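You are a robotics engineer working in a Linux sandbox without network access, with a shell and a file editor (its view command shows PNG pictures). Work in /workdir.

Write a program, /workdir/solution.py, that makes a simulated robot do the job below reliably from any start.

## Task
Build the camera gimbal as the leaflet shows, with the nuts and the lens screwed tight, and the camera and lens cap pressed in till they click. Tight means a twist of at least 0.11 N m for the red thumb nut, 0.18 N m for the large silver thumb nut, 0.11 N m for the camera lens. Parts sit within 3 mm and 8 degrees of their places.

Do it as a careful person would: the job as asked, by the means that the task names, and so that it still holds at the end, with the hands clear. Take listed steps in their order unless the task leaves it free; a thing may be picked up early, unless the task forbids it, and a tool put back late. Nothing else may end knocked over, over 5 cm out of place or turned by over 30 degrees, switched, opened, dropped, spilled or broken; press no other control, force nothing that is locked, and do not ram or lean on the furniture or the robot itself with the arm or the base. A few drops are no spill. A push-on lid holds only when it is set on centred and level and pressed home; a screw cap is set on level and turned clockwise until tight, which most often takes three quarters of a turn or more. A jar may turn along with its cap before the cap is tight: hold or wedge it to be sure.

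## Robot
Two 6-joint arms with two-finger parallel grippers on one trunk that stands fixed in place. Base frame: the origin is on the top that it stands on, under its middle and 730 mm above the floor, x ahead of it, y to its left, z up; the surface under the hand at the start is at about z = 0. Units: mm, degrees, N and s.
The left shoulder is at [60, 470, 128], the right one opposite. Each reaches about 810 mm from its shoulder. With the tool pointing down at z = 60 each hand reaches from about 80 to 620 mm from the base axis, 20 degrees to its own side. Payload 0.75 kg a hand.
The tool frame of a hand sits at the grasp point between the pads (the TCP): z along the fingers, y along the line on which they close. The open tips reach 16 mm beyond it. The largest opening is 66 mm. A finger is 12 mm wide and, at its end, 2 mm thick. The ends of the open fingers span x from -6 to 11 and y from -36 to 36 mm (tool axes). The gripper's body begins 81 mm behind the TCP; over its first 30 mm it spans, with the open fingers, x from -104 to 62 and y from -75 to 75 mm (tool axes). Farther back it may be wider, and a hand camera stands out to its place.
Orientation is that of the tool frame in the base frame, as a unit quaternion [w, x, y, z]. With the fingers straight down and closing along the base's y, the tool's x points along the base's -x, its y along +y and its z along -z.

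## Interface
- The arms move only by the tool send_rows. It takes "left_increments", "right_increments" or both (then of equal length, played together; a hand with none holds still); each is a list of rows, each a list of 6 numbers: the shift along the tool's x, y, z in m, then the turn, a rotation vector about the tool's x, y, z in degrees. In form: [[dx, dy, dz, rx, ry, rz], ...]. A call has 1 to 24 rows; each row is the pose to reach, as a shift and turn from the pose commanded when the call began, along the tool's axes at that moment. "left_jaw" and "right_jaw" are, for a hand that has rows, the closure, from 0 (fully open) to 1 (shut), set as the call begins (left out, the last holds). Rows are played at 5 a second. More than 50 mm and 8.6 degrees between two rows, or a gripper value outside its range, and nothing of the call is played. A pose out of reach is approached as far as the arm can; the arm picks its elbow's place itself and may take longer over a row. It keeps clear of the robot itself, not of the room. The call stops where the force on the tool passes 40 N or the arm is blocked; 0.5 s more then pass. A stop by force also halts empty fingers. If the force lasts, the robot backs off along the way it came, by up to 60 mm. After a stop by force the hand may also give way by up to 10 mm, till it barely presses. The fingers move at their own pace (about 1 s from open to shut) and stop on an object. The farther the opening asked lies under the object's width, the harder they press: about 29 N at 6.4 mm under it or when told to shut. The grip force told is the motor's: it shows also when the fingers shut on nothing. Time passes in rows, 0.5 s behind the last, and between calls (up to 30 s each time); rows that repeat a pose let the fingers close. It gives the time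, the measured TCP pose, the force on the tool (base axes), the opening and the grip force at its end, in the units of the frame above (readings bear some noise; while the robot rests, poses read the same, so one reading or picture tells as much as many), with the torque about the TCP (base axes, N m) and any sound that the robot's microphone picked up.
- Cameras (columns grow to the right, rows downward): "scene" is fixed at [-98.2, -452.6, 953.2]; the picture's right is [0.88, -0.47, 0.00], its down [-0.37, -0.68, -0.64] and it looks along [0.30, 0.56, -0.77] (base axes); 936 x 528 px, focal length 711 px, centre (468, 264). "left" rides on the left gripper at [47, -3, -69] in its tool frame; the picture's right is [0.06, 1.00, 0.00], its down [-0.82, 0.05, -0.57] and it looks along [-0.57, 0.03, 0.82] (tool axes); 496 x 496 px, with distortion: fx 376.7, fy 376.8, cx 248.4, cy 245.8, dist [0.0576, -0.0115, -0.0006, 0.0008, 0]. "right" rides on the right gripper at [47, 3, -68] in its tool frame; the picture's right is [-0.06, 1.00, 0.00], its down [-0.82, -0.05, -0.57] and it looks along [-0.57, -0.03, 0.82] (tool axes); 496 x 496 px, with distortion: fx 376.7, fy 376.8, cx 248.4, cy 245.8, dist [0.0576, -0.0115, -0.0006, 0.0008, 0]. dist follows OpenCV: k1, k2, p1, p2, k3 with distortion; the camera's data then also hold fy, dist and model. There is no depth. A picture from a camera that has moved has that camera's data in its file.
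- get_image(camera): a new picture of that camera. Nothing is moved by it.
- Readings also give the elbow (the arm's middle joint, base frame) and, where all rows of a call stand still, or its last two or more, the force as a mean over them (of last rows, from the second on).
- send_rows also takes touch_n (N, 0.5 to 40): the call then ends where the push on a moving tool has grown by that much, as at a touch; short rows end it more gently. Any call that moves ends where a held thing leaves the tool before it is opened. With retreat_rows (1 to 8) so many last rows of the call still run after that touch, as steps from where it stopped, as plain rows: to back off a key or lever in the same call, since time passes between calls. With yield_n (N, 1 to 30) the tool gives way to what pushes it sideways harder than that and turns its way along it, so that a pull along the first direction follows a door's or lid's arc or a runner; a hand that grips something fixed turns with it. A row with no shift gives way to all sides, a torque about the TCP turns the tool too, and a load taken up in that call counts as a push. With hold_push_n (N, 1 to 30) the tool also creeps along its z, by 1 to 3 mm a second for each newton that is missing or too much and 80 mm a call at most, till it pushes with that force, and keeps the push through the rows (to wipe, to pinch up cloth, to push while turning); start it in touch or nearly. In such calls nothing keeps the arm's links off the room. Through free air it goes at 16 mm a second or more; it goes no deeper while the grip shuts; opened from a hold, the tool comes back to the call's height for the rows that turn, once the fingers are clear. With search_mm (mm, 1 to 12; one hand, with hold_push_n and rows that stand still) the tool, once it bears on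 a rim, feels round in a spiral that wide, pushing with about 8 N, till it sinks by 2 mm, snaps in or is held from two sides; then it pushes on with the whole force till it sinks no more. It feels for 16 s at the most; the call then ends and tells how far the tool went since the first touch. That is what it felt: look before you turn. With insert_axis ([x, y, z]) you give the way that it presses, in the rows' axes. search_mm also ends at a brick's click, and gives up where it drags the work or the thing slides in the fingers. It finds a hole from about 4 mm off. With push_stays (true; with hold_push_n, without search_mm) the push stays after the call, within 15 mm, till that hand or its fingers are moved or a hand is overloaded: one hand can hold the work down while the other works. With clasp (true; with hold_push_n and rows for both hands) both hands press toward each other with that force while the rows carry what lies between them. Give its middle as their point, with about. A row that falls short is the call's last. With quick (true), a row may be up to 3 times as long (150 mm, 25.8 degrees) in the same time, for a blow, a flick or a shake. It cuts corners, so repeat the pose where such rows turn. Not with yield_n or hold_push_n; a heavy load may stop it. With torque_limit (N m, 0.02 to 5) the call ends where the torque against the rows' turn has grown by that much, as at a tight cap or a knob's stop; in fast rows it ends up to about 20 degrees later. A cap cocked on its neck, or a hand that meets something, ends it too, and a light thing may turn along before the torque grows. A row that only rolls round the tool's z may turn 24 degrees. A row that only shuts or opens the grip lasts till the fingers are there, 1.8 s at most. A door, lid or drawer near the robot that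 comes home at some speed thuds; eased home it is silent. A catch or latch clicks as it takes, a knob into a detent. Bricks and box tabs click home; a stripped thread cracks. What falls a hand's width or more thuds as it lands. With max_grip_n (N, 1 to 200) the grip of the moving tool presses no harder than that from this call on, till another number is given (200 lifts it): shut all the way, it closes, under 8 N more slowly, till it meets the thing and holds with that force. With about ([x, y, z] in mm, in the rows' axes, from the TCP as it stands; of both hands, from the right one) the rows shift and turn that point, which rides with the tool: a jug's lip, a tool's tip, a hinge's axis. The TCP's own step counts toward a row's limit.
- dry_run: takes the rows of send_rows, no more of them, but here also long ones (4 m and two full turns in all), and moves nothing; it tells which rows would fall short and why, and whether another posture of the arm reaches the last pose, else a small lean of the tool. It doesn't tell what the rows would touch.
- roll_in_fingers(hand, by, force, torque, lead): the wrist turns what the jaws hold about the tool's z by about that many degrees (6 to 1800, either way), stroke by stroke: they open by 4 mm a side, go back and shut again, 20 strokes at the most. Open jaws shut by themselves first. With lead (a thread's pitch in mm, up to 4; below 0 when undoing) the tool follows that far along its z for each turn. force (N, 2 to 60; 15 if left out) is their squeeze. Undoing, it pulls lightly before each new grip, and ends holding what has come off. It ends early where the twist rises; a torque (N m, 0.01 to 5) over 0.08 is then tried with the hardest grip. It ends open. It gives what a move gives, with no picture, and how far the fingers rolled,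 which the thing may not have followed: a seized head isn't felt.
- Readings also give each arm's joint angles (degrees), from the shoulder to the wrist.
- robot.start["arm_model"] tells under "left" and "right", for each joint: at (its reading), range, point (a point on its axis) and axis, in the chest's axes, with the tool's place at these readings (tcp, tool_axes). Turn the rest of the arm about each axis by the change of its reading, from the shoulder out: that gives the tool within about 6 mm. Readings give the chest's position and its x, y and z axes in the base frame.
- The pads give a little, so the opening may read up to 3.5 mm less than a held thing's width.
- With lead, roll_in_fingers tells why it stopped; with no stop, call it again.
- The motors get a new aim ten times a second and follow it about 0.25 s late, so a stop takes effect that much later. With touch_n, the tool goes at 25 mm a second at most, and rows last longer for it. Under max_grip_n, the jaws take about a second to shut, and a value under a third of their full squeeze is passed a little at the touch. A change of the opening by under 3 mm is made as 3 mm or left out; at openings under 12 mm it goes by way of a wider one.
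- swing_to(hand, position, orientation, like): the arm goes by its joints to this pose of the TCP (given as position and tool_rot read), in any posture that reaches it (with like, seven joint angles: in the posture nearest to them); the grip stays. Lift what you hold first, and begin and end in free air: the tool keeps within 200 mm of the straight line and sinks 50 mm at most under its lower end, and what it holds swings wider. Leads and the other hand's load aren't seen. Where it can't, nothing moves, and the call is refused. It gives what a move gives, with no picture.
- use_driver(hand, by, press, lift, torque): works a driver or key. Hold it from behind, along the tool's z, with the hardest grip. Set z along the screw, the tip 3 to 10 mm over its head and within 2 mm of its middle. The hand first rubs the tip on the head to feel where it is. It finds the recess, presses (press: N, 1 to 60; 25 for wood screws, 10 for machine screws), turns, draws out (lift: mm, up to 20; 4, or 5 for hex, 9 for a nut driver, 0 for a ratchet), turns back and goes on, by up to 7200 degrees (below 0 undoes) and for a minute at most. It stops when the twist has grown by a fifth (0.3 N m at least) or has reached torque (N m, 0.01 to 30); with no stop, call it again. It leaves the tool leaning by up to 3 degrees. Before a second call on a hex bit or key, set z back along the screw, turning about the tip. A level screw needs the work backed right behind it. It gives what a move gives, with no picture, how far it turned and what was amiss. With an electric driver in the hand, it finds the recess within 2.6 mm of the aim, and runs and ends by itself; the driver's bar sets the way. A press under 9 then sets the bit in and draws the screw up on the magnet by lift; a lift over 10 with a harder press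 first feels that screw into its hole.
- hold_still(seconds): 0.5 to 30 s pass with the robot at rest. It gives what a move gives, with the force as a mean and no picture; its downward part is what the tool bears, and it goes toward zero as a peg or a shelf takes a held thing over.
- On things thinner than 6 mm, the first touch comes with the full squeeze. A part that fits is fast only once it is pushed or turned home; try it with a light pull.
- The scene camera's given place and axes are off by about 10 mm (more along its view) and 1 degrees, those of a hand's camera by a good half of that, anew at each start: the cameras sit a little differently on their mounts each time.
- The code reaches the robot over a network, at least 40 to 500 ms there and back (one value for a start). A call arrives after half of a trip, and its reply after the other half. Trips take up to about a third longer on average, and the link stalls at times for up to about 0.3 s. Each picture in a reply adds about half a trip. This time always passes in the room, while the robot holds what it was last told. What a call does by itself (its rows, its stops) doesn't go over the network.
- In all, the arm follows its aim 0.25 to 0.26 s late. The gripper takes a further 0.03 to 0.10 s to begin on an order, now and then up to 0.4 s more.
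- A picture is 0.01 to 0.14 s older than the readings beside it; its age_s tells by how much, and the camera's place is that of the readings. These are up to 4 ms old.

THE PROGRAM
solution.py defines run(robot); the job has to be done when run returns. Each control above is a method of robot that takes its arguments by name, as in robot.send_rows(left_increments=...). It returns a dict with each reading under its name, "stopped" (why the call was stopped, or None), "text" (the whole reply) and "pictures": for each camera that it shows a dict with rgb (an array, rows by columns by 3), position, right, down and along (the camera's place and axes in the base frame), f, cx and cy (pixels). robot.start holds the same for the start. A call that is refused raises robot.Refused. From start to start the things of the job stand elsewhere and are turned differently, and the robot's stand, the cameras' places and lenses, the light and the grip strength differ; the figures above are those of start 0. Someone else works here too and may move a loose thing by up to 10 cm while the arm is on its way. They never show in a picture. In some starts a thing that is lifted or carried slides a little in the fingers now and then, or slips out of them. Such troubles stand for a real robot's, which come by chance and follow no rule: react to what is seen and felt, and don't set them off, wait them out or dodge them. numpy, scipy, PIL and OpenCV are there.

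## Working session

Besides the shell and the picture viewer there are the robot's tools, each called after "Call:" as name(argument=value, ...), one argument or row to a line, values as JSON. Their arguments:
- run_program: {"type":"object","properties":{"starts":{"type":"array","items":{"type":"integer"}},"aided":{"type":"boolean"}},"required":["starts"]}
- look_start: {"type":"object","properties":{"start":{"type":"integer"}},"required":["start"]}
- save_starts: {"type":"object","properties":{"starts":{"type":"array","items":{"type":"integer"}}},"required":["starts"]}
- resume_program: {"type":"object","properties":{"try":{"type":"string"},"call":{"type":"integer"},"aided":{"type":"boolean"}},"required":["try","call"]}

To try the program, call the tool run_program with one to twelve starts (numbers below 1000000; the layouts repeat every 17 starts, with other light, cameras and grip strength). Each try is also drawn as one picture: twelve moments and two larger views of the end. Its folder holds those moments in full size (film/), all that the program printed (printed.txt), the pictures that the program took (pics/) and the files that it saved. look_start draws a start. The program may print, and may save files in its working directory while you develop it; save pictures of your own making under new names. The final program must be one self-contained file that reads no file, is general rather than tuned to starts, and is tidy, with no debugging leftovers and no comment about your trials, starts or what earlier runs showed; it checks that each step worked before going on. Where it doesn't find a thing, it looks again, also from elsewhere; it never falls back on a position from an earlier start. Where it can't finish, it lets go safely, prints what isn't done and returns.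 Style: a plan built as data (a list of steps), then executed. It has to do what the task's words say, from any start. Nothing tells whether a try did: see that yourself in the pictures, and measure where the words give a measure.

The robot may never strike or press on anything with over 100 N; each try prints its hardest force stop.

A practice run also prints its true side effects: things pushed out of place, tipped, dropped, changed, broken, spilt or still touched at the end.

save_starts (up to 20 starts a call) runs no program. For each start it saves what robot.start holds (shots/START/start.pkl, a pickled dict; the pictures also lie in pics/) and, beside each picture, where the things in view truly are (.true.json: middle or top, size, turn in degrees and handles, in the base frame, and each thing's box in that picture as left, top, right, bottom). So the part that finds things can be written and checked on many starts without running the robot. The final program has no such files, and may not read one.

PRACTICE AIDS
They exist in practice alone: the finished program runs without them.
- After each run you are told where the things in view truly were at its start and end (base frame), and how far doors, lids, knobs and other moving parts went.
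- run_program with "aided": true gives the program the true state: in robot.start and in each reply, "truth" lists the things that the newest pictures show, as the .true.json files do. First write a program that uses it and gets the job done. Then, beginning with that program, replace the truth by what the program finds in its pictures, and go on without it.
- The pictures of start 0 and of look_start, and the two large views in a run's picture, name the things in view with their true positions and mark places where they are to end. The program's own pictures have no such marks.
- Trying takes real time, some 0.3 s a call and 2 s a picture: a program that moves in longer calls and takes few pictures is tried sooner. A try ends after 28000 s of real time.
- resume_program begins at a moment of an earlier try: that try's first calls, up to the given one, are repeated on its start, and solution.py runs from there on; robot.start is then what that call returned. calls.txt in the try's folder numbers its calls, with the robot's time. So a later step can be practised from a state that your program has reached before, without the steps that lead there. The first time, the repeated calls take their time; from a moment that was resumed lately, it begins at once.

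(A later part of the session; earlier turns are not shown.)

```bash
cd /workdir && cat src/70_handling.py
```

```text
# ---------------------------------------------------------------- picking up and putting down

Grasp = namedtuple("Grasp", "grip yaw lean")
LEANS = (0, 15, -15, 30, -25, 42)
BEST_REACH = 340
LIFT = 30
GENTLE = 16  # N, a touch that stands out from the joints' friction


def grasp_pose(frame, grasp):
    """The tool pose of a grasp on a part at frame. A round part lies near the wrist's roll axis."""
    rotation = tool_rotation(grasp.yaw, grasp.lean)
    tips = TIPS * [0.25 if grasp.grip.yaws is None else 1, 1, 1]
    shift = rot_z(grasp.yaw) @ [grasp.lean / 20, 0, abs(grasp.lean) / 12]
    return frame @ pose(grasp.grip.tips - rotation @ tips + shift, rotation)


def jaw_room(grip):
    return min(FULL_OPENING, grip.width + 18)


def approach_height(kind, grip):
    return max(kind.height - grip.tips[2] + 22, 40)


def backed(tool, distance):
    return tool @ pose((0, 0, -distance))


def awkwardness(arm, tool, rise, opening, obstacles):
    """How ill a pose suits, with the way to it along the fingers: inf where it can't be used."""
    tools = tool, backed(tool, rise)
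    if not all(arm.allows(arm.joints_to(each)) for each in tools):
        return math.inf
    gap = min(clearance(each, fingers(opening) + HOUSING, obstacles) for each in tools)
    effort = abs(arm.joints_to(tool)[5]) / 30 + arm.bearing(tool[:3, 3])[0] / 50
    return effort - min(gap, 12) if gap > 3 else math.inf


def grasp_options(arm, frame, grips, lean):
    heading = arm.bearing(frame[:3, 3])[1] - yaw_of(frame)
    return [Grasp(grip, yaw, lean) for grip in grips for yaw in grip.yaws or heading + np.arange(-150, 151, 15)]


def grasp_cost(arm, part, grasp, obstacles):
    return awkwardness(arm, grasp_pose(part.frame, grasp), approach_height(part.kind, grasp.grip), jaw_room(grasp.grip), obstacles)


def grasps(bench, arm, part, grips, lean):
    """The best few grasps that the arm has a way to."""
    obstacles = bench.obstacles(part)
    for grasp in bench.ranked(grasp_options(arm, part.frame, grips, lean), lambda each: grasp_cost(arm, part, each, obstacles))[:5]:
        tool = grasp_pose(part.frame, grasp)
        make_way_for(bench, arm)
        if route(bench, arm, backed(tool, approach_height(part.kind, grasp.grip)), [tool]):
            yield grasp


def can_be_righted(bench, part, obstacles):
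    return part.kind is part.kind.upright or any(
        grasp_cost(arm, part, grasp, obstacles) < math.inf for arm in bench.arms
        for grasp in grasp_options(arm, part.frame, part.kind.grips, -TURNING_LEAN))


def spot(bench, view, part, doubt=8, swing=8, about=(0, 0)):
    """Updates where a standing part is from a close view, or takes it off the bench if it isn't there.

    It may have shifted by doubt, and turned by swing about a point of its own.
    """
    pitch, turned = np.linalg.norm(part.middle - view.eye) / 125, part.kind.period > 0
    blockers, found = bench.neighbours(part) + view.load, Fit(part.frame, 0.0, 0)
    for wider, coarser in ((1, 1), (2.5, 1.5)):
        if found.quality < GOOD_FIT:
            shifts, turns = (doubt * wider, pitch * coarser), (max(swing, 6 * wider), 1.5 * coarser)
            other = fit(view, part.kind.solids, part.frame, (doubt, doubt, 0, 0, 0, swing * turned),
                        grid(shifts, shifts, 0, 0, 0, turns if turned else 0), blockers, part.frame @ pose((*about, 0)))
            found = other if other.samples > 20 and other.quality > found.quality + 0.05 else found
    least = FAIR_FIT if part is bench.gimbal and bench.stack else 0.45
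    if found.quality < least or is_gone(view, Part(part.kind, found.frame), view.free(blockers)):
        bench.lose(part)
        raise Setback(f"the {part.kind.name} is not where it was")
    part.frame = standing(found.frame, part.frame[2, 3])


def check_hold(view, arm):
    """Updates how the part sits in the fingers."""
    part, turned = arm.held, arm.held.kind.period > 0
    pivot = view.tool @ pose(TIPS)
    found = fit(view, part.kind.solids, view.tool @ arm.hold, (1, 0.4, 0.02, 0.05, 0.05, turned), pivot=pivot)
    if found.quality < FAIR_FIT:
        raise Setback(f"the {part.kind.name} has shifted in the fingers")
    arm.hold, part.frame = inverse(view.tool) @ found.frame, found.frame


def grips_well(arm, grip):
    return grip.width - min(4.5, 0.6 * grip.width) < arm.opening < grip.width + 2.5


def squeeze(arm, kind, grip):
    arm.set_jaws(0, grip.force)
    if not grips_well(arm, grip):
        raise Setback(f"the fingers missed the {kind.name}")


def pick_up(bench, arm, part, grasp):
    rise, expected = approach_height(part.kind, grasp.grip), part.middle
    travel(bench, arm, backed(grasp_pose(part.frame, grasp), rise), opening=jaw_room(grasp.grip))
    spot(bench, arm.look(), part)
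    if distances(part.middle, expected) > 8:
        raise Setback(f"the {part.kind.name} has been moved")
    tool = grasp_pose(part.frame, grasp)
    if arm.slide(backed(tool, 1), pace=7, touch_n=GENTLE):
        raise Setback(f"the fingers met something over the {part.kind.name}")
    arm.settle(tool, within=0.8)
    squeeze(arm, part.kind, grasp.grip)
    hold = inverse(arm.tool) @ part.frame
    arm.held, arm.hold = part, pose((0, -apply(hold, grasp.grip.tips)[1], 0)) @ hold
    arm.grip, arm.source, arm.clicked = grasp.grip, part.frame, False
    if arm.slide(raised(arm.tool, LIFT)) or not grips_well(arm, grasp.grip):
        raise Setback(f"the {part.kind.name} could not be lifted")


def let_go(arm, rise):
    """Opens the fingers and draws the hand back."""
    part, arm.held = arm.held, None
    part.frame = arm.tool @ arm.hold
    arm.set_jaws(min(FULL_OPENING, arm.opening + 12))
    arm.slide(backed(arm.tool, rise), pace=9)


def put_down(bench, arm, frames):
    """Puts the held part down at the first of the frames that the arm has a way to."""
    part = arm.held
    tool = next((tool for tool in (frame @ inverse(arm.hold) for frame in frames)
                 if route(bench, arm, raised(tool, LIFT), [tool])), None)
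    if tool is None:
        raise Setback(f"no place to put the {part.kind.name} down")
    travel(bench, arm, raised(tool, LIFT))
    arm.slide(raised(tool, 3), pace=7, touch_n=GENTLE)
    arm.feel_down(3)
    let_go(arm, approach_height(part.kind, arm.grip))
    part.frame = standing(part.frame)
    spot(bench, arm.look(), part)


def unhandiness(bench, points):
    """How far points lie outside the zone in which the builder works best."""
    offsets = points - bench.builder.shoulder
    inward = np.degrees(np.arctan2(-bench.builder.sign * offsets[..., 1], offsets[..., 0]))
    return np.maximum(abs(distances(offsets, 0) - BEST_REACH) - 60, 0) + 6 * np.maximum(abs(inward - 38) - 28, 0)


def free_places(bench, arm, costs):
    """A few frames at which an arm can put down what it holds, cheapest first; costs is a map of the cells."""
    part, rise = arm.held, approach_height(arm.held.kind, arm.grip)
    room, obstacles = bench.room(part), bench.obstacles(part)
    wrist = apply(inverse(arm.hold), (0, 0, -HAND))
    reach = distances(CELLS, arm.shoulder)
    costs = (costs + 2 * np.maximum(reach - 540, 0) - np.minimum(room - part.kind.radius, 45)
             + bench.dice.normal(0, 4 * bench.setbacks, room.shape))
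    usable = (room > 0.5 * part.kind.radius + 18) & (reach < 580 + np.hypot(*wrist[:2])) & (costs < math.inf)
    usable[1::2] = usable[:, 1::2] = False

    def best_frames(point):
        frames = [frame for frame in (pose(point, rot_z(yaw)) for yaw in range(0, 360, 20))
                  if room[cell_of(apply(frame, part.kind.cloud))].min() > 18]
        frames = bench.ranked(frames, lambda frame: awkwardness(
            arm, frame @ inverse(arm.hold), rise, arm.grip.width + 12, obstacles))
        return itertools.islice((frame for frame in frames if can_be_righted(bench, Part(part.kind, frame), obstacles)), 1)

    points = CELLS[usable][np.argsort(costs[usable])]
    frames = itertools.chain.from_iterable(map(best_frames, [*points[:80], *points[80:1200:7]]))
    return (frame for frame in itertools.islice(frames, 6) if any(ways(bench, arm, raised(frame @ inverse(arm.hold), LIFT))))


def relay(bench, part, costs):
    """Moves a part to a cheaper place on the table, with the arm that has to lean its hand least."""
    for grips, lean, arm in itertools.product((part.kind.grips, part.kind.spare), LEANS, bench.arms):
        for grasp in grasps(bench, arm, part, grips, lean):
            if carry(bench, arm, part, grasp, costs, part.kind, np.eye(4)):
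                return
    raise Setback(f"neither hand can move the {part.kind.name}")


def carry(bench, arm, part, grasp, costs, posture, tumble):
    """Takes a part and puts it down in a posture, if there is a place for it; tells whether there was."""
    tool, before = grasp_pose(part.frame, grasp), part.kind
    loaded = arm.imagine(raised(tool, LIFT), part, inverse(tool) @ part.frame @ tumble, grasp.grip)
    part.kind = posture
    possible = next(free_places(bench, loaded, costs), None) is not None
    part.kind = before
    if possible:
        pick_up(bench, arm, part, grasp)
        part.kind, arm.hold = posture, arm.hold @ tumble
        put_down(bench, arm, free_places(bench, arm, costs))
    return possible


def turn_over(bench, part):
    """Gives a toppled part a quarter turn toward upright or, with no room for that, moves it into the open."""
    roomy = -bench.room(part)
    for arm in bench.arms:
        for grasp in grasps(bench, arm, part, part.kind.grips, -TURNING_LEAN):
            tumble = pose(rotation=rot_z(grasp.yaw)) @ part.kind.tumble
            if carry(bench, arm, part, grasp, unhandiness(bench, CELLS) / 3 + roomy, part.kind.righted, tumble):
                return
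    relay(bench, part, np.where(distances(CELLS, part.middle) > 30, unhandiness(bench, CELLS) / 3 + roomy, math.inf))


def locate(bench, kind):
    """The handiest part of a kind."""
    if not any(part.kind.upright is kind for part in bench.parts) and not search(bench, kind):
        raise Setback(f"the {kind.name} is nowhere to be seen")
    return min((part for part in bench.parts if part.kind.upright is kind),
               key=lambda part: unhandiness(bench, part.middle) + bench.dice.normal(0, 20 * bench.setbacks))


def fetch(bench, kind):
    """Takes a part into the builder's upright hand, by way of handier places where need be."""
    part, costs = locate(bench, kind), unhandiness(bench, CELLS)
    for _ in range(8):
        if part.kind is not kind:
            turn_over(bench, part)
            continue
        for grasp in grasps(bench, bench.builder, part, kind.grips, 0):
            return pick_up(bench, bench.builder, part, grasp)
        elsewhere = (distances(CELLS, part.middle) > 30) & (costs <= max(costs[cell_of(part.middle)] - 30, 0))
        relay(bench, part, np.where(elsewhere, costs, math.inf))
    raise Setback(f"the {kind.name} can't be brought within reach")


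def choose_site(bench, base):
    """The place at which to build: handy, clear of tall things, and with few parts to be moved away."""
    tall = np.zeros_like(bench.open_mat)
    fixed = bench.obstacles(*bench.parts)
    tall[cell_of(fixed[(fixed[:, 2] > 100) & (fixed[:, 2] < 150)])] = True
    reach, headroom = distances(CELLS, bench.builder.shoulder), CELL * distance_transform_edt(~tall)
    costs = (abs(reach - BEST_REACH) / 2 + unhandiness(bench, CELLS)
             + 3 * sum(np.maximum(short, 0) for short in (315 - reach, 215 - headroom, 250 - CELLS[..., 0]))
             + sum((20 + part.kind.radius / 2) * in_the_way(part, CELLS) for part in bench.parts if part is not base))
    costs[bench.room(*bench.parts) < 110] = math.inf
    return CELLS[np.unravel_index(costs.argmin(), costs.shape)]


def in_the_way(part, site):
    """Whether a part lies on a site, or so far back that a leaning hand needs the site to get at it."""
    behind = max(0, 180 - part.middle[0])
    return distances(site, part.middle + [behind, 0, 0]) < 108 + part.kind.radius + 0.8 * behind


def set_up_site(bench):
    """Puts the mounting plate where the builder can work all round it."""
    base, handy = locate(bench, BASE), unhandiness(bench, CELLS)
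    site = choose_site(bench, base)
    offsets = distances(CELLS, site)
    for part in [part for part in bench.parts if part is not base and in_the_way(part, site)]:
        relay(bench, part, np.where(offsets > 135 + part.kind.radius, handy, math.inf))
    for _ in range(4):
        if distances(base.middle, site) < 22:
            return
        relay(bench, base, np.where(offsets < distances(base.middle, site) - 10, 3 * offsets, math.inf))
    raise Setback("the mounting plate can't be brought to a free place")
```

```bash
cd /workdir && cat src/80_mounting.py src/90_plan.py; cat dev/dbg.py dev/e20.py
```

```text
# ---------------------------------------------------------------- mounting

# Where a part goes on the mounting plate: its axis, the heights of its foot at which it can catch,
# and the one at which it comes to rest. The hand aims by the edges inside mark, which it sees from
# peek (ahead, aside and above); with no peek the part hides them, and the hand looks beforehand.
Fitting = namedtuple("Fitting", "name kind at entries rest mark peek")


def column(at, radius, foot):
    return lathe([(radius, foot), (radius, 200)], at, 16)


def find_axis(bench, view, at, mark, swing=6):
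    """The frame on the table under a place of the gimbal, as the edges inside mark show it."""
    gimbal, wide = bench.gimbal, np.ptp(mark.corners[:, 0]) > 60
    spot(bench, view, gimbal, 6, swing, at)
    found = fit(view, gimbal.kind.solids, gimbal.frame, (1, 1, 0, 0, 0, 2 * wide), blockers=view.load,
                pivot=gimbal.frame @ pose((*at, 0)), focus=mark)
    return standing((found.frame if found.quality > FAIR_FIT else gimbal.frame) @ pose((*at, 0)))


def hand_over(bench, at, height, roll=0):
    """The pose of the builder's upright hand with its fingertips over a place of the gimbal."""
    point = apply(bench.gimbal.frame, (*at, height + TIPS[2]))
    return pose(point, tool_rotation(bench.builder.bearing(point)[1] + roll))


def inspect(bench, at, height, mark):
    """Looks down at a place of the gimbal with the empty hand."""
    locate(bench, bench.gimbal.kind)
    make_way_for(bench, bench.builder)
    travel(bench, bench.builder, hand_over(bench, at, height), opening=FULL_OPENING)
    return find_axis(bench, bench.builder.look(), at, mark)


def surroundings(bench, fitting, level):
    """What stands round a part on the gimbal, above a level."""
    obstacles, axis = bench.obstacles(bench.builder.held), apply(bench.gimbal.frame, (*fitting.at, 0))
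    return obstacles[(distances(obstacles, axis) > fitting.kind.grips[0].width / 2 + 2) & (obstacles[:, 2] > level + 1)]


def best_turn(bench, fitting):
    """The turn about its axis with which the held part is set on most easily."""
    arm, grip = bench.builder, fitting.kind.grips[0]
    seat, obstacles = bench.gimbal.frame @ pose((*fitting.at, fitting.rest)), surroundings(bench, fitting, fitting.rest)
    turns = bench.ranked([pose(rotation=rot_z(yaw)) for yaw in range(0, 360, fitting.kind.period or 10)],
                         lambda each: awkwardness(arm, seat @ each @ inverse(arm.hold), 50, grip.width + 12, obstacles))
    if not turns:
        raise Setback(f"no room for the hand to fit the {fitting.name}")
    return turns[0]


def foot_height(arm):
    return (arm.tool @ arm.hold)[2, 3]


def feel_in(arm, tool, entry, rest):
    """Lowers the held part past a rim on its way to rest; tool is the pose with its foot on that rim."""
    joints = arm.joints_to(tool)
    hover = arm.tool_at(joints - arm.shoulder_step(joints, 2))
    arm.slide(raised(hover, 1), pace=6)
    arm.settle(hover, arm.hold[:3, 3])
    arm.dip(foot_height(arm) - entry + 2)
    for attempt in range(3):
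        if attempt:
            arm.wiggle()
        arm.dip(2.2)
        if foot_height(arm) < max(entry - 3, rest + 1.2):
            return True
        if attempt and foot_height(arm) > entry - 0.3:
            break
    return False


def confirm(bench, fitting, swing=6):
    """Checks, from more sides where need be, that a fitted part is at its place."""
    arm, fitted = bench.builder, bench.stack[fitting.name]
    others = BASE.solids + [solid for part in bench.stack.values() if part is not fitted for solid in part.solids()]
    for side in (None, 0, 70, -70):
        if side is not None:
            travel(bench, arm, hand_over(bench, fitting.at, bench.gimbal.kind.height + 30, side), opening=FULL_OPENING)
        view = arm.look()
        spot(bench, view, bench.gimbal, 6, swing, fitting.at)
        place = bench.gimbal.frame @ fitted.frame
        found = fit(view, fitted.kind.solids, place, (0.5, 0.5, 0.5, 0, 0, 0), blockers=moved(others, bench.gimbal.frame))
        if found.quality > FAIR_FIT and np.linalg.norm((found.frame - place)[:3, 3]) < 2.5:
            return
    bench.enter(fitting.name, None)
    bench.parts.append(Part(fitted.kind, place))
    bench.lose(bench.parts[-1])
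    raise Setback(f"the {fitting.name} is not at its place")


def lower_onto(bench, fitting, axis):
    """Slides the held part down onto its place; axis is that place if it can't be seen past the part."""
    arm, top, turned = bench.builder, fitting.entries[0], best_turn(bench, fitting)
    ahead, aside, above = fitting.peek or (0, 0, 25)
    for _ in range(4 if fitting.peek else 2):
        over = bench.gimbal.frame @ pose((*fitting.at, top + above)) @ turned @ inverse(arm.hold)
        travel(bench, arm, over @ pose((-ahead, aside, 0)))
        view = arm.look()
        check_hold(view, arm)
        if fitting.peek:
            axis = find_axis(bench, view, fitting.at, fitting.mark)
        goal = axis @ turned @ inverse(arm.hold)
        if ahead or aside:
            arm.slide(raised(goal, top + 15))
        if all(feel_in(arm, raised(goal, entry), entry, fitting.rest) for entry in fitting.entries):
            if foot_height(arm) > fitting.rest + 3:
                arm.slide(raised(goal, fitting.rest + 1), pace=6)
            if arm.feel_down(5) and abs(foot_height(arm) - fitting.rest) < 3.5:
                return Part(fitting.kind, pose((*fitting.at, fitting.rest)) @ turned)
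        arm.slide(raised(goal, top + 10), pace=8)
    raise Setback(f"the {fitting.name} won't go on")


def set_on(bench, fitting):
    """Fetches a part, slides it onto its place and lets go."""
    arm = bench.builder
    locate(bench, bench.gimbal.kind)
    if fitting.name not in bench.stack:
        axis = None if fitting.peek else inspect(bench, fitting.at, fitting.entries[0] + 50, fitting.mark)
        fetch(bench, fitting.kind)
        bench.enter(fitting.name, lower_onto(bench, fitting, axis))
        bench.parts.remove(arm.held)
        let_go(arm, 50)
    else:
        inspect(bench, fitting.at, bench.gimbal.kind.height + 30, fitting.mark)
    confirm(bench, fitting)


def free_sweep(bench, fitting, tool, opening):
    """The pose from which the last joint can turn farthest with the hand clear, and the angle at which it ends."""
    arm, body, obstacles = bench.builder, fingers(opening) + HOUSING, surroundings(bench, fitting, tool[2, 3] - TIPS[2] - 4)
    joints, rolls = arm.joints_to(tool), np.arange(-156, 157, 3)
    clear = [clearance(arm.tool_at(np.r_[joints[:5], roll]), body, obstacles) > 1.5 for roll in rolls]
    runs = [[roll for roll, _ in run] for fine, run in itertools.groupby(zip(rolls, clear), lambda pair: pair[1]) if fine]
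    sweep = min(runs, key=lambda run: abs(np.mean(run)) - 10 * len(run), default=[])
    if len(sweep) < 10:
        raise Setback(f"no room to turn the {fitting.name}")
    return arm.tool_at(np.r_[joints[:5], sweep[0]]), sweep[-1]


def wrench(arm, last, torque):
    """Turns on in small steps against the twist; gives the twist that was kept up."""
    twists = [0.0, 0.0]
    while arm.aim[5] < last and len(twists) < 14 and min(twists[-2:]) < torque + 0.08:
        arm.send([[0, 0, 0, 0, 0, 4]] * 2)
        twists.append(arm.twist)
    return max(min(twists[-2:]), np.mean(twists[-4:]))


def screw_tight(bench, fitting, seat, pitch, torque):
    """Runs a part down its thread stroke by stroke, bearing on it so that the gimbal stays, and tightens it."""
    arm, kind, grip = bench.builder, fitting.kind, fitting.kind.grips[0]
    opening, mark = grip.width + 7, column(fitting.at, kind.radius + 1, seat)
    height, snug = bench.stack[fitting.name].frame[2, 3], False

    def stroke_at(axis):
        tool = pose(axis[:3, 3] + [0, 0, max(height, seat) + grip.tips[2] + TIPS[2]], tool_rotation(0))
        return free_sweep(bench, fitting, tool, opening)

    start, last = stroke_at(inspect(bench, fitting.at, bench.gimbal.kind.height + 30, mark))
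    travel(bench, arm, raised(start, kind.height + 15), opening=opening)
    arm.slide(start, pace=7)
    while height > seat - 3 * pitch:
        start, last = stroke_at(find_axis(bench, arm.look(), fitting.at, mark, 30 if snug else 8))
        arm.settle(start, TIPS * [0, 0, 1], within=0.6)
        squeeze(arm, kind, grip)
        arm.bear_down(12)
        first, pace = arm.joints[5], 23 if height > seat + 1.5 * pitch else 14
        if snug:
            twist = wrench(arm, last, torque)
            tight, snug = twist > torque + 0.05, twist > 0.08
        else:
            tight, snug = False, bool(arm.spin(last, pace, torque_limit=0.1)["stopped"]) or arm.twist > 0.09
        height -= pitch * max(arm.joints[5] - first, 10) / 360
        arm.relax()
        if tight and height > (seat + fitting.rest) / 2:
            raise Setback(f"the {fitting.name} binds before it is down")
        bench.enter(fitting.name, Part(kind, pose((*fitting.at, seat if tight else max(height, seat)))))
        if tight:
            arm.set_jaws(opening + 2)
            arm.slide(raised(arm.tool, 50), pace=9)
            return confirm(bench, fitting, 30)
        arm.spin(first, wait=3, opening=opening)
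    raise Setback(f"the {fitting.name} turns without getting tight")


def press_home(bench, fitting, seat, opening):
    """Presses a part down with the fingertips, harder and harder, till it clicks."""
    arm, kind = bench.builder, fitting.kind
    top = fitting.rest + kind.solids[0].corners[:, 2].max()
    axis = inspect(bench, fitting.at, top + 40, column(fitting.at, kind.radius + 1, fitting.rest))
    tool = min((axis @ pose((0, 0, top), tool_rotation(yaw)) @ pose(-TIPS) for yaw in (90, 270)),
               key=lambda each: abs(arm.joints_to(each)[5]))
    travel(bench, arm, raised(tool, 25), opening=opening)
    arm.slide(raised(tool, 4), pace=6)
    arm.settle(raised(tool, 2), within=0.8)
    arm.feel_down(4)
    for force in (10, 15, 20, 24, 28, 31, 34):
        clicked = arm.clicked
        if arm.bear_down(force)["stopped"] or clicked:
            break
    arm.slide(raised(tool, 40), pace=7)
    if not arm.clicked:
        raise Setback(f"the {fitting.name} did not click")
    bench.enter(fitting.name, Part(kind, pose((*fitting.at, seat))))
    confirm(bench, fitting)


# ---------------------------------------------------------------- the plan

Step = namedtuple("Step", "text action arguments")
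MIDDLE = (0, 0)
TRIES = 12


def slide_on(*fitting):
    return [Step(f"put on the {fitting[0]}", set_on, [Fitting(*fitting)])]


def screw_on(*fitting, seat, pitch, torque):
    return slide_on(*fitting) + [Step(f"tighten the {fitting[0]}", screw_tight, [Fitting(*fitting), seat, pitch, torque])]


def press_in(*fitting, seat, opening):
    return slide_on(*fitting) + [Step(f"press the {fitting[0]} home", press_home, [Fitting(*fitting), seat, opening])]


def make_plan():
    corners = list(enumerate(STUDS, 1))
    plan = [Step("find the parts", survey, []), Step("set out the mounting plate", set_up_site, [])]
    for number, at in corners:
        plan += slide_on(f"blue damper {number}", BLUE, at, [47], 6, column(at, 2.8, 7), (0, 0, 25))
    plan += slide_on("floating plate", FLOAT, MIDDLE, [47], 22, column(MIDDLE, 64, 23), None)
    for number, at in corners:
        plan += slide_on(f"white damper {number}", WHITE, at, [47], 26, column(at, 2.8, 27), (0, 0, 25))
    for number, at in corners:
        plan += screw_on(f"red thumb nut {number}", RED, at, [47], 42.5, column(at, 10, 32), (0, 0, 38),
                         seat=38, pitch=0.8, torque=0.11)
    plan += slide_on("pan motor", MOTOR, MIDDLE, [51.5, 45.5], 26, column(MIDDLE, 8, 27), (20, 0, 45))
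    plan += slide_on("yoke", YOKE, MIDDLE, [62, 51.5], 46, column(MIDDLE, 22, 27), (20, 0, 45))
    plan += screw_on("silver thumb nut", SILVER, MIDDLE, [62], 59.2, column(MIDDLE, 4.5, 53), (0, 0, 55),
                     seat=52, pitch=1.25, torque=0.18)
    plan += press_in("camera", CAMERA, MIDDLE, [92], 77, column(MIDDLE, 51, 53), (0, 55, 40), seat=76, opening=38)
    plan += screw_on("lens", LENS, MIDDLE, [120], 116.7, column(MIDDLE, 13, 113), (20, 0, 45), seat=114, pitch=0.8, torque=0.11)
    plan += press_in("lens cap", CAP, MIDDLE, [144], 138.6, column(MIDDLE, 19, 115), (20, 0, 45), seat=137.5, opening=16)
    return plan


def free_hands(bench):
    """Brings both hands, empty, up and out of the way; what they still hold goes back near where it stood."""
    for arm in sorted(bench.arms, key=lambda arm: arm.tool[2, 3]):
        arm.relax()
        if arm.held and arm.opening < 0.4 * arm.grip.width:
            part, arm.held = arm.held, None
            part.frame = standing(arm.tool)
            bench.lose(part)
        if not arm.held:
            arm.set_jaws(min(FULL_OPENING, arm.opening + 8))
        if arm.tool[2, 3] < 180:
            arm.slide(backed(arm.tool, 50), pace=8)
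        if arm.held:
            put_down(bench, arm, free_places(bench, arm, distances(CELLS, arm.source[:3, 3])))


def attempt(bench, step, failures):
    """Does a step, afresh after each setback; tells whether it got done."""
    for bench.setbacks in range(TRIES):
        try:
            if bench.setbacks:
                free_hands(bench)
                round_up(bench)
            step.action(bench, *step.arguments)
            return True
        except failures as failure:
            print(f"{step.text}: {failure}")
    return False


def withdraw(bench):
    free_hands(bench)
    for arm in bench.arms:
        park(bench, arm)


def run(robot):
    bench, plan, failures = Bench(robot), make_plan(), (Setback, robot.Refused)
    undone = list(itertools.dropwhile(lambda step: attempt(bench, step, failures), plan))
    attempt(bench, Step("take the hands away", withdraw, []), failures)
    print("Not done: " + "; ".join(step.text for step in undone) if undone else "The gimbal is built.")


# ======================= dev only
import pickle, os, time, json, sys, traceback
np.set_printoptions(suppress=True,precision=2,linewidth=220)
cv2.setNumThreads(1)
class Counter:
    def __init__(s,robot,n=0): s.r=robot; s.start=robot.start; s.Refused=robot.Refused; s.n=n; s.last=robot.start; s.truth=robot.start.get('truth')
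    def __getattr__(s,name):
        f=getattr(s.r,name)
        def g(**kw):
            s.n+=1; out=f(**kw)
            if name=='dry_run':
                if 'fall short' in out['text']: say('  dry',out['text'][:200].replace('\n',' '))
                return out
            if name!='get_image': s.last=out
            elif out.get('truth'): s.truth=out['truth']
            t=[l for l in out['text'].split('\n') if l and not l.startswith(('left','right','chest','clock','truth','stops so far'))] if name!='get_image' else []
            if t: say('  >',name,{k:v for k,v in kw.items() if 'incr' not in k and k not in('position','orientation')},[l[:230] for l in t])
            return out
        return g
DBG={'robot':None,'n':0}
def say(*a):
    with open('log.txt','a') as f: print(f"[{DBG['robot'].n} {DBG['robot'].last['clock']:.0f}s]",*a,file=f)
def state(arm,tag=''):
    r=DBG['robot'].last; say(tag,'tcp',arm.tool[:3,3],'tilt %.1f'%tilt_of(arm.tool),'q6 %.0f'%arm.joints[5],'w',arm.opening,'Fz',arm.push,'Mz',arm.twist,*(['part',(arm.tool@arm.hold)[:3,3]] if arm.held else []))
def true(name,near=None):
    T=[t for t in DBG['robot'].truth or [] if name in t['name']]
    if near is not None and T: T=[min(T,key=lambda t:np.linalg.norm(np.array(t['centre'])-near))]
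    return [(t['centre'],t['yaw'],t['tilt'],t['foot_top_z']) for t in T]
_fit=fit
def fit(view,solids,frame,spread,steps=None,blockers=(),pivot=None,focus=None):
    f=_fit(view,solids,frame,spread,steps,blockers,pivot,focus); who=sys._getframe(1).f_code.co_name; n=DBG['robot'].n
    if who=='sightings': return f
    c=np.zeros(3) if pivot is None or who=='check_hold' else apply(inverse(frame),pivot[:3,3])
    say('  fit',who,'q %.2f n %d'%(f.quality,f.samples),'at',apply(f.frame,c),'moved',apply(f.frame,c)-apply(frame,c),turn_vector(f.frame[:3,:3]@frame[:3,:3].T).round(1))
    if DBG.get('im',(0,))[0] is not view: DBG['im']=(view,cv2.resize((255*(view.rgb[:,:,::-1]/255.)**.7).astype(np.uint8),None,fx=2,fy=2,interpolation=cv2.INTER_CUBIC),[0])
    _,im,k=DBG['im']; P=view.outline(moved(solids,f.frame),view.fingers()+list(blockers))[0]
    if focus is not None: P=P[focus.moved(f.frame).distance(P)<0]
    for u in view.project(P): cv2.circle(im,tuple(np.round((u*2+.5)*8).astype(int)),10,[(0,255,255),(255,255,0),(255,0,255),(0,255,0)][k[0]%4],-1,cv2.LINE_AA,3)
    k[0]+=1; os.makedirs('fits',exist_ok=True); cv2.imwrite(f'fits/{n:04d}.jpg',im,[cv2.IMWRITE_JPEG_QUALITY,85])
    return f
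def watch(owner,name,show):
    g=getattr(owner,name) if owner else globals()[name]
    def h(*a,**k):
        n=DBG['robot'].n; r=g(*a,**k); show(a,r,DBG['robot'].n-n); return r
    setattr(owner,name,h) if owner else globals().__setitem__(name,h)
watch(Arm,'settle',lambda a,r,n:say('  settle',n,r))
watch(Arm,'dip',lambda a,r,n:state(a[0],'  dip %.1f went %.1f'%(a[1],r)))
watch(Arm,'wiggle',lambda a,r,n:state(a[0],'  wiggle'))
watch(Arm,'feel_down',lambda a,r,n:state(a[0],'  feel_down %s %d'%(r,n)))
watch(Arm,"spin",lambda a,r,n:len(a)>2 and state(a[0],"  spin"))
watch(None,'wrench',lambda a,r,n:state(a[0],'  wrench %.3f %s'%(r,[l[5][2] for l in LOG[-n+1:]])))
watch(None,'pick_up',lambda a,r,n:state(a[1],' picked %s by %s lean %d at %s'%(a[2].kind.name,a[1].side,a[3].lean,a[2].frame[:2,3].round())))
watch(None,'put_down',lambda a,r,n:say(' put down'))
watch(None,'choose_site',lambda a,r,n:say(' site',r,'base',a[1].middle))
watch(None,'search',lambda a,r,n:say(' search done',a[1].name,r,n))
watch(None,'calibrate',lambda a,r,n:say(' calib',*[x.errors for x in a[0]],*([np.array([apply(x.tool_at(q),TIPS)[2] for x,q in a[5]])] if len(a)>5 else [])))
watch(None,'survey',lambda a,r,n:say(' parts',[(p.kind.name,*p.frame[:2,3].round().astype(int).tolist()) for p in a[0].parts],'missing',[k.name for k in a[0].missing]))
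KINDS={k.name:k for k in KIT}
class Pk(pickle.Pickler):
    def persistent_id(s,o):
        if o is DBG['robot']: return 'robot'
        if o is BASE.grips: return 'grips'
        if isinstance(o,Kind) and KINDS.get(o.name) is o: return o.name
        if isinstance(o,type) and o.__name__ in globals() and o.__module__==__name__: return 'class '+o.__name__
class Un(pickle.Unpickler):
    def persistent_load(s,k): return DBG['robot'] if k=='robot' else BASE.grips if k=='grips' else globals()[k[6:]] if k.startswith('class ') else KINDS[k]
def save_state(bench,extra=None):
    os.makedirs('ck',exist_ok=True); n=DBG['robot'].n
    with open(f'ck/{n}.pkl','wb') as f: Pk(f).dump((n,bench,extra))
    say('CHECKPOINT',extra,'cpu %.0f'%time.process_time())
def load_state(path):
    DBG['robot'].n,bench,extra=Un(open(path,'rb')).load(); return bench,extra
LOG=[]
_send=Arm.send
def send(self,rows,opening=None,**o):
    r=_send(self,rows,opening,**o); s=self.side
    LOG.append((DBG['robot'].n,s,self.aim.copy(),self.joints.copy(),r.get(s+'_mean force',r[s+'_force']),r[s+'_moment'],self.way.copy(),self.opening,r['stopped']))
    return r
Arm.send=send
def dump(): pickle.dump(LOG,open('sends.pkl','wb'))
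def begin(robot,ck=None):
    robot=DBG['robot']=Counter(robot)
    if not ck: return Bench(robot),None
    run,n=ck.split('/'); import glob
    return load_state(glob.glob(f'/workdir/runs/{run}*/ck/{n}.pkl')[0])
_print=print
def print(*a,**k):
    if 'file' in k: return _print(*a,**k)
    say('PRINT',*a); _print(*a)
def play(bench,first=None,last=None,tries=4):
    global TRIES; TRIES=tries
    plan=make_plan(); names=[s.text for s in plan]; F=(Setback,DBG['robot'].Refused)
    try:
        for step in plan[names.index(first)+1 if first else 0:names.index(last)+1 if last else None]:
            say('STEP',step.text)
            if not attempt(bench,step,F): print('GAVE UP',step.text); break
            save_state(bench,step.text); dump()
        else:
            if not last: attempt(bench,Step('away',withdraw,[]),F); print('DONE')
    except Exception: print(traceback.format_exc()[-700:])
    dump()
_ls=load_state
def load_state(path):
    b,e=_ls(path)
    for a in b.arms: [a.__dict__.setdefault(k,v) for k,v in dict(adrift=True,clicked=False,source=None).items()]
    return b,e
def restack(bench,done):
    plan=make_plan(); names=[s.text for s in plan]; bench.stack={}
    for s in plan[2:names.index(done)+1]:
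        f=s.arguments[0]; bench.enter(f.name,Part(f.kind,pose((*f.at,f.rest if len(s.arguments)==1 else s.arguments[1]))))
_begin=begin
def begin(robot,ck=None):
    b,d=_begin(robot,ck)
    if d and b.stack: restack(b,d)
    return b,d

NAMES={'mounting plate':'mounting plate','silver thumb nut':'silver','camera':'survey camera','lens':'camera lens'}
_check_hold=check_hold
def check_hold(view,arm):
    k=arm.held.kind; was=view.tool@arm.hold; pivot=view.tool@pose(TIPS)
    f=_fit(view,k.solids,was,(4,0.5,4,2,10,3*(k.period>0)),grid((6,1),0,(6,2),0,(18,6),0),pivot=pivot)
    say('  HOLD',k.name,'q %.2f'%f.quality,difference(pivot,f.frame@inverse(was)@pivot).round(1),'w',arm.opening,'est',apply(was,(0,0,k.height/2)).round(1),'true',true(NAMES.get(k.name,k.name),was[:3,3]))
    _check_hold(view,arm)
def tilt_of(frame): return math.degrees(math.acos(min(1.0, abs(frame[2, 2]))))
_ls2=load_state
def load_state(path):
    b,e=_ls2(path)
    for k,v in dict(strays=[],setbacks=0,dice=np.random.default_rng(1)).items(): b.__dict__.setdefault(k,v)
    for a in b.arms: a.__dict__.setdefault('grip',None)
    return b,e
def keep(view,tag):
    os.makedirs('views',exist_ok=True); v=copy.copy(view); v.forget(); v.__dict__.pop('bare',None); a=copy.copy(view.arm); a.held=a.grip=None; v.arm=a
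    with open(f"views/{DBG['robot'].n:04d}.pkl",'wb') as f: Pk(f).dump((v,DBG['robot'].truth,tag,[(p.kind.upright.name,p.kind.upright.postures.index(p.kind),p.frame) for p in DBG['bench'].parts] if 'bench' in DBG else []))
def pname(k): return k.name+('/%d'%k.upright.postures.index(k) if k is not k.upright and k in k.upright.postures else '')
_take=take_stock
def take_stock(bench,views,seen):
    n=len(bench.parts); _take(bench,views,seen)
    if len(views)==1:
        keep(views[0],'search')
        for p in bench.parts[n:]: say('  found',pname(p.kind),p.middle.round(),'yaw %.0f'%yaw_of(p.frame),'true',true(NAMES.get(p.kind.name,p.kind.name),p.middle))
POSTURES={pname(p):p for k in KIT for p in k.postures}
KINDS.update(POSTURES)
def _pid(s,o):
    if o is DBG['robot']: return 'robot'
    if o is BASE.grips: return 'grips'
    if isinstance(o,Kind) and KINDS.get(pname(o)) is o: return pname(o)
    if isinstance(o,type) and o.__name__ in globals() and o.__module__==__name__: return 'class '+o.__name__
Pk.persistent_id=_pid
START=int(os.getcwd().split('start')[-1]) if 'start' in os.getcwd() else -1
def peek(bench,point,tag,rolls=(0,80)):
    arm=min(bench.arms,key=lambda a:a.bearing(point)[0]); make_way_for(bench,arm)
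    for r,h in zip(rolls,(170,70)):
        tool=pose([point[0],point[1],h],tool_rotation(arm.bearing(point)[1]+r))
        if arm.allows(arm.joints_to(tool)) and route(bench,arm,tool):
            travel(bench,arm,tool,opening=66); keep(arm.look(),tag)
def guard(bench,f,*a):
    for bench.setbacks in range(3):
        try:
            if bench.setbacks: free_hands(bench); round_up(bench)
            return f(bench,*a)
        except (Setback,DBG['robot'].Refused) as e: print(f.__name__,e)
def right(bench,kind):
    for p in [p for p in bench.parts if p.kind.upright is kind and p.kind is not kind]:
        for _ in range(5):
            if p.kind is not kind: turn_over(bench,p); say(' turned to',pname(p.kind),p.middle.round(),true(NAMES.get(kind.name,kind.name),p.middle))
def drop(bench,kind,h):
    fetch(bench,kind); arm=bench.builder; part=arm.held
    frame=next(free_places(bench,arm,unhandiness(bench,CELLS)/3-2*bench.room(part)),None)
    if frame is None: raise Setback('no place')
    travel(bench,arm,raised(frame@inverse(arm.hold),h)@pose((0,-30,0)))
    arm.held=None; arm.send([[0,20,0,0,0,0],[0,45,0,0,0,0],[0,60,0,0,0,0],[0,60,0,0,0,0]],arm.opening+8); part.frame=frame
    arm.slide(raised(arm.tool,40)); bench.lose(part); peek(bench,frame[:3,3],'drop '+kind.name)
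    say(' DROPPED',kind.name,h,frame[:2,3],true(NAMES.get(kind.name,kind.name),frame[:3,3]))
    round_up(bench)
def flip(bench,kind,times):
    part=locate(bench,kind); n=len(kind.postures)
    side=toppled(kind,360,[kind.postures[1].grips[0]._replace(yaws=[0])]); part.kind=toppled(side,0,kind.grips); part.kind.solids=kind.solids; del kind.postures[n:]
    for i in range(times):
        k=part.kind
        while part.kind is k:
            turn_over(bench,part)
        peek(bench,part.middle,'flip %d %s'%(i+1,kind.name)); say(' FLIPPED',i+1,kind.name,part.middle.round(),true(NAMES.get(kind.name,kind.name),part.middle))
    bench.lose(part); round_up(bench)
def run(robot):
    bench,done=begin(robot,None); DBG['bench']=bench; play(bench,None,'find the parts')
    try:
        if START in (13,14):
            for i,k in enumerate([BLUE,WHITE,RED,BLUE,WHITE,RED,MOTOR,SILVER,LENS,CAP,YOKE,CAMERA,FLOAT]):
                guard(bench,drop,k,75 if (i+START)%2 else 45); guard(bench,right,k)
        else:
            for k,t in ([(BLUE,1),(RED,2),(MOTOR,2),(CAP,2)] if START==15 else [(WHITE,1),(SILVER,2),(LENS,2),(RED,1)]):
                try: flip(bench,k,t)
                except Setback as e: print('flip',e); guard(bench,lambda b:(free_hands(b),round_up(b)))
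                guard(bench,right,k)
    except Exception: print(traceback.format_exc()[-700:])
    dump()
```

```bash
cd /workdir && for s in 13 14; do echo == $s; grep -E "DROPPED|found|turned|PRINT|search done" runs/043_start$s/log.txt | cut -c1-200; done
```

```text
== 13
[192 319s]   found camera [113.  -3.  22.] yaw 130 true []
[192 319s]  search done camera True 44
[214 348s]  DROPPED blue damper 75 [360. 474.] [([352.0, 449.0, 8.0], 178.0, 0, [0.0, 16.0])]
[218 351s]   found blue damper [355. 446.   8.] yaw 0 true [([352.0, 449.0, 8.0], 178.0, 0, [0.0, 16.0])]
[218 351s]  search done blue damper True 4
[239 382s]  DROPPED white damper 45 [576. 474.] [([573.0, 448.0, 6.0], -98.0, 0, [0.0, 12.0])]
[243 385s]   found white damper [576. 445.   6.] yaw 0 true [([573.0, 448.0, 6.0], -98.0, 0, [0.0, 12.0])]
[243 385s]  search done white damper True 4
[264 415s]  DROPPED red thumb nut 75 [228. 210.] [([202.0, 192.0, 6.0], 140.0, 0, [0.0, 12.0])]
[269 422s]   found red thumb nut [205. 190.   6.] yaw 0 true [([202.0, 192.0, 6.0], 140.0, 0, [0.0, 12.0])]
[269 422s]  search done red thumb nut True 5
[293 456s]  DROPPED blue damper 45 [360. 474.] [([354.0, 447.0, 8.0], 171.0, 0, [0.0, 16.0])]
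[297 459s]   found blue damper [358. 445.   8.] yaw 0 true [([354.0, 447.0, 8.0], 171.0, 0, [0.0, 16.0])]
[297 459s]  search done blue damper True 4
[319 496s]  DROPPED white damper 75 [468. 510.] [([472.0, 485.0, 6.0], 33.0, 0, [0.0, 12.0])]
[323 499s]   found white damper [476. 481.   6.] yaw -0 true [([472.0, 485.0, 6.0], 33.0, 0, [0.0, 12.0])]
[323 499s]  search done white damper True 4
[344 527s]  DROPPED red thumb nut 45 [216. 186.] [([186.0, 175.0, 6.0], 132.0, 0, [0.0, 12.0])]
[348 530s]   found red thumb nut [189. 173.   6.] yaw 0 true [([186.0, 175.0, 6.0], 132.0, 0, [0.0, 12.0])]
[348 530s]  search done red thumb nut True 4
[383 591s] PRINT drop the pan motor could not be lifted
[393 604s]   found pan motor/2 [263.  29.  10.] yaw -0 true [([261.0, 32.0, 10.0], -65.0, 0, [0.0, 20.0])]
[393 604s]  search done pan motor True 4
[467 720s]  DROPPED pan motor 75 [264. 246.] [([255.0, 221.0, 10.0], 17.0, 180, [0.0, 20.0])]
[517 788s]   found pan motor [257. 219.  10.] yaw -0 true [([255.0, 221.0, 10.0], 17.0, 180, [0.0, 20.0])]
[517 788s]  search done pan motor True 50
[562 853s]  DROPPED silver thumb nut 45 [336. 342.] []
[566 857s]   found silver thumb nut [329. 315.   7.] yaw -0 true []
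[566 857s]  search done silver thumb nut True 4
[611 928s]  DROPPED lens 75 [432. 414.] []
[615 932s]   found lens [432. 457.  15.] yaw -0 true []
[615 932s]  search done lens True 4
[662 1002s]  DROPPED lens cap 45 [252. 126.] []
[666 1006s]   found lens cap [227. 114.   5.] yaw 0 true []
[666 1006s]  search done lens cap True 4
[689 1041s]  DROPPED yoke 75 [252. -42.] [([230.0, -57.0, 33.0], 41.0, 0, [0.0, 66.0])]
[693 1047s]   found yoke [232. -59.  33.] yaw 41 true [([230.0, -57.0, 33.0], 41.0, 0, [0.0, 66.0])]
[693 1047s]  search done yoke True 4
[741 1133s]  DROPPED camera 45 [288. 522.] []
[745 1137s]   found camera [287. 492.  22.] yaw -0 true []
[745 1137s]  search done camera True 4
[765 1162s]  DROPPED floating plate 75 [456. 330.] [([448.0, 303.0, 20.0], -100.0, 0, [0.0, 40.0])]
[769 1166s]   found floating plate [450. 301.  20.] yaw 80 true [([448.0, 303.0, 20.0], -100.0, 0, [0.0, 40.0])]
[769 1166s]  search done floating plate True 4
== 14
[160 260s]  DROPPED blue damper 45 [408. 426.] [([391.0, 343.0, 9.0], 150.0, 90, [0.0, 18.0])]
[164 264s]   found blue damper/1 [387. 347.   9.] yaw 62 true [([391.0, 343.0, 9.0], 150.0, 90, [0.0, 18.0])]
[164 264s]  search done blue damper True 4
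[186 301s]  turned to blue damper [407. 426.   8.] [([411.0, 421.0, 8.0], -30.0, 180, [0.0, 16.0])]
[202 327s]  DROPPED white damper 75 [588. 450.] [([589.0, 414.0, 6.0], 76.0, 0, [0.0, 12.0])]
[206 330s]   found white damper [585. 420.   6.] yaw -0 true [([589.0, 414.0, 6.0], 76.0, 0, [0.0, 12.0])]
[206 330s]  search done white damper True 4
[229 358s]  DROPPED red thumb nut 45 [264. 246.] [([256.0, 230.0, 10.0], 145.0, 90, [-3.0, 23.0])]
[233 361s]   found red thumb nut/1 [253. 233.  10.] yaw 55 true [([256.0, 230.0, 10.0], 145.0, 90, [-3.0, 23.0])]
[233 361s]  search done red thumb nut True 4
[255 398s]  turned to red thumb nut [264. 248.   6.] [([267.0, 245.0, 6.0], 38.0, 0, [0.0, 12.0])]
[277 425s]  DROPPED blue damper 75 [408. 426.] [([423.0, 479.0, 9.0], -14.0, 90, [-4.0, 21.0])]
[281 428s]   found blue damper/1 [417. 483.   9.] yaw 81 true [([423.0, 479.0, 9.0], -14.0, 90, [-4.0, 21.0])]
[281 428s]  search done blue damper True 4
[301 461s]  turned to blue damper [407. 426.   8.] [([412.0, 421.0, 8.0], -174.0, 0, [0.0, 16.0])]
[332 512s] PRINT drop no free way for the left hand
[356 546s] PRINT drop no free way for the left hand
[394 594s]  DROPPED white damper 45 [360. 330.] [([361.0, 342.0, 9.0], -178.0, 90, [-4.0, 21.0])]
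[398 598s]   found white damper/1 [357. 346.   9.] yaw 92 true [([361.0, 342.0, 9.0], -178.0, 90, [-4.0, 21.0])]
[398 598s]  search done white damper True 4
[418 630s]  turned to white damper/1 [168. 200.   9.] [([170.0, 198.0, 9.0], -170.0, 90, [-4.0, 21.0])]
[440 666s]  turned to white damper [359. 330.   6.] [([363.0, 325.0, 6.0], -15.0, 0, [0.0, 12.0])]
[456 689s]  DROPPED red thumb nut 75 [180. 234.] [([130.0, 197.0, 6.0], -135.0, 180, [0.0, 12.0])]
[465 700s]   found red thumb nut [128. 200.   6.] yaw -0 true [([130.0, 197.0, 6.0], -135.0, 180, [0.0, 12.0])]
[465 700s]  search done red thumb nut True 9
[511 770s]  DROPPED pan motor 45 [240. 246.] [([221.0, 225.0, 10.0], 156.0, 0, [0.0, 20.0])]
[515 776s]   found pan motor/2 [218. 228.  10.] yaw -0 true [([221.0, 225.0, 10.0], 156.0, 0, [0.0, 20.0])]
[515 776s]  search done pan motor True 4
[544 826s]  turned to pan motor/1 [265. 248.  21.] [([269.0, 246.0, 21.0], -30.0, 90, [-4.0, 46.0])]
[566 862s] PRINT right the pan motor is not where it was
[587 883s]   found pan motor [261. 262.  10.] yaw -0 true [([264.0, 259.0, 10.0], -118.0, 180, [0.0, 20.0])]
[587 883s]  search done pan motor True 16
[595 896s] PRINT drop no free way for the left hand
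[617 930s] PRINT drop no free way for the left hand
[640 968s] PRINT drop no free way for the left hand
[683 1038s]  DROPPED lens 45 [300. 474.] []
[687 1042s]   found lens/2 [299. 508.  15.] yaw 0 true []
[687 1042s]  search done lens True 4
[692 1053s] PRINT right the lens is not where it was
[702 1069s]   found lens [299. 509.  15.] yaw 0 true []
[702 1069s]  search done lens True 5
[748 1139s]  DROPPED lens cap 75 [444. 342.] []
[752 1142s]   found lens cap/2 [431. 314.   5.] yaw -0 true []
[752 1142s]  search done lens cap True 4
[777 1183s] PRINT right the lens cap is not where it was
[786 1194s]   found lens cap/2 [448. 347.   5.] yaw -0 true []
[786 1194s]  search done lens cap True 4
[816 1250s] PRINT right the lens cap is not where it was
[825 1261s]   found lens cap [418. 322.   5.] yaw 0 true []
[825 1261s]  search done lens cap True 4
[847 1296s]  DROPPED yoke 45 [492. 486.] [([490.0, 449.0, 33.0], 80.0, 0, [0.0, 66.0])]
[851 1299s]   found yoke [485. 454.  33.] yaw 80 true [([490.0, 449.0, 33.0], 80.0, 0, [0.0, 66.0])]
[851 1299s]  search done yoke True 4
[902 1383s]  DROPPED camera 75 [324. 414.] []
[919 1405s]   found camera [313. 386.  22.] yaw 161 true []
[919 1405s]  search done camera True 17
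[1007 1536s]  search done silver thumb nut False 88
[1032 1571s]  DROPPED floating plate 45 [408. 174.] [([395.0, 145.0, 20.0], 60.0, 0, [0.0, 40.0])]
[1036 1574s]   found floating plate [392. 149.  20.] yaw 60 true [([395.0, 145.0, 20.0], 60.0, 0, [0.0, 40.0])]
[1036 1574s]  search done floating plate True 4
```

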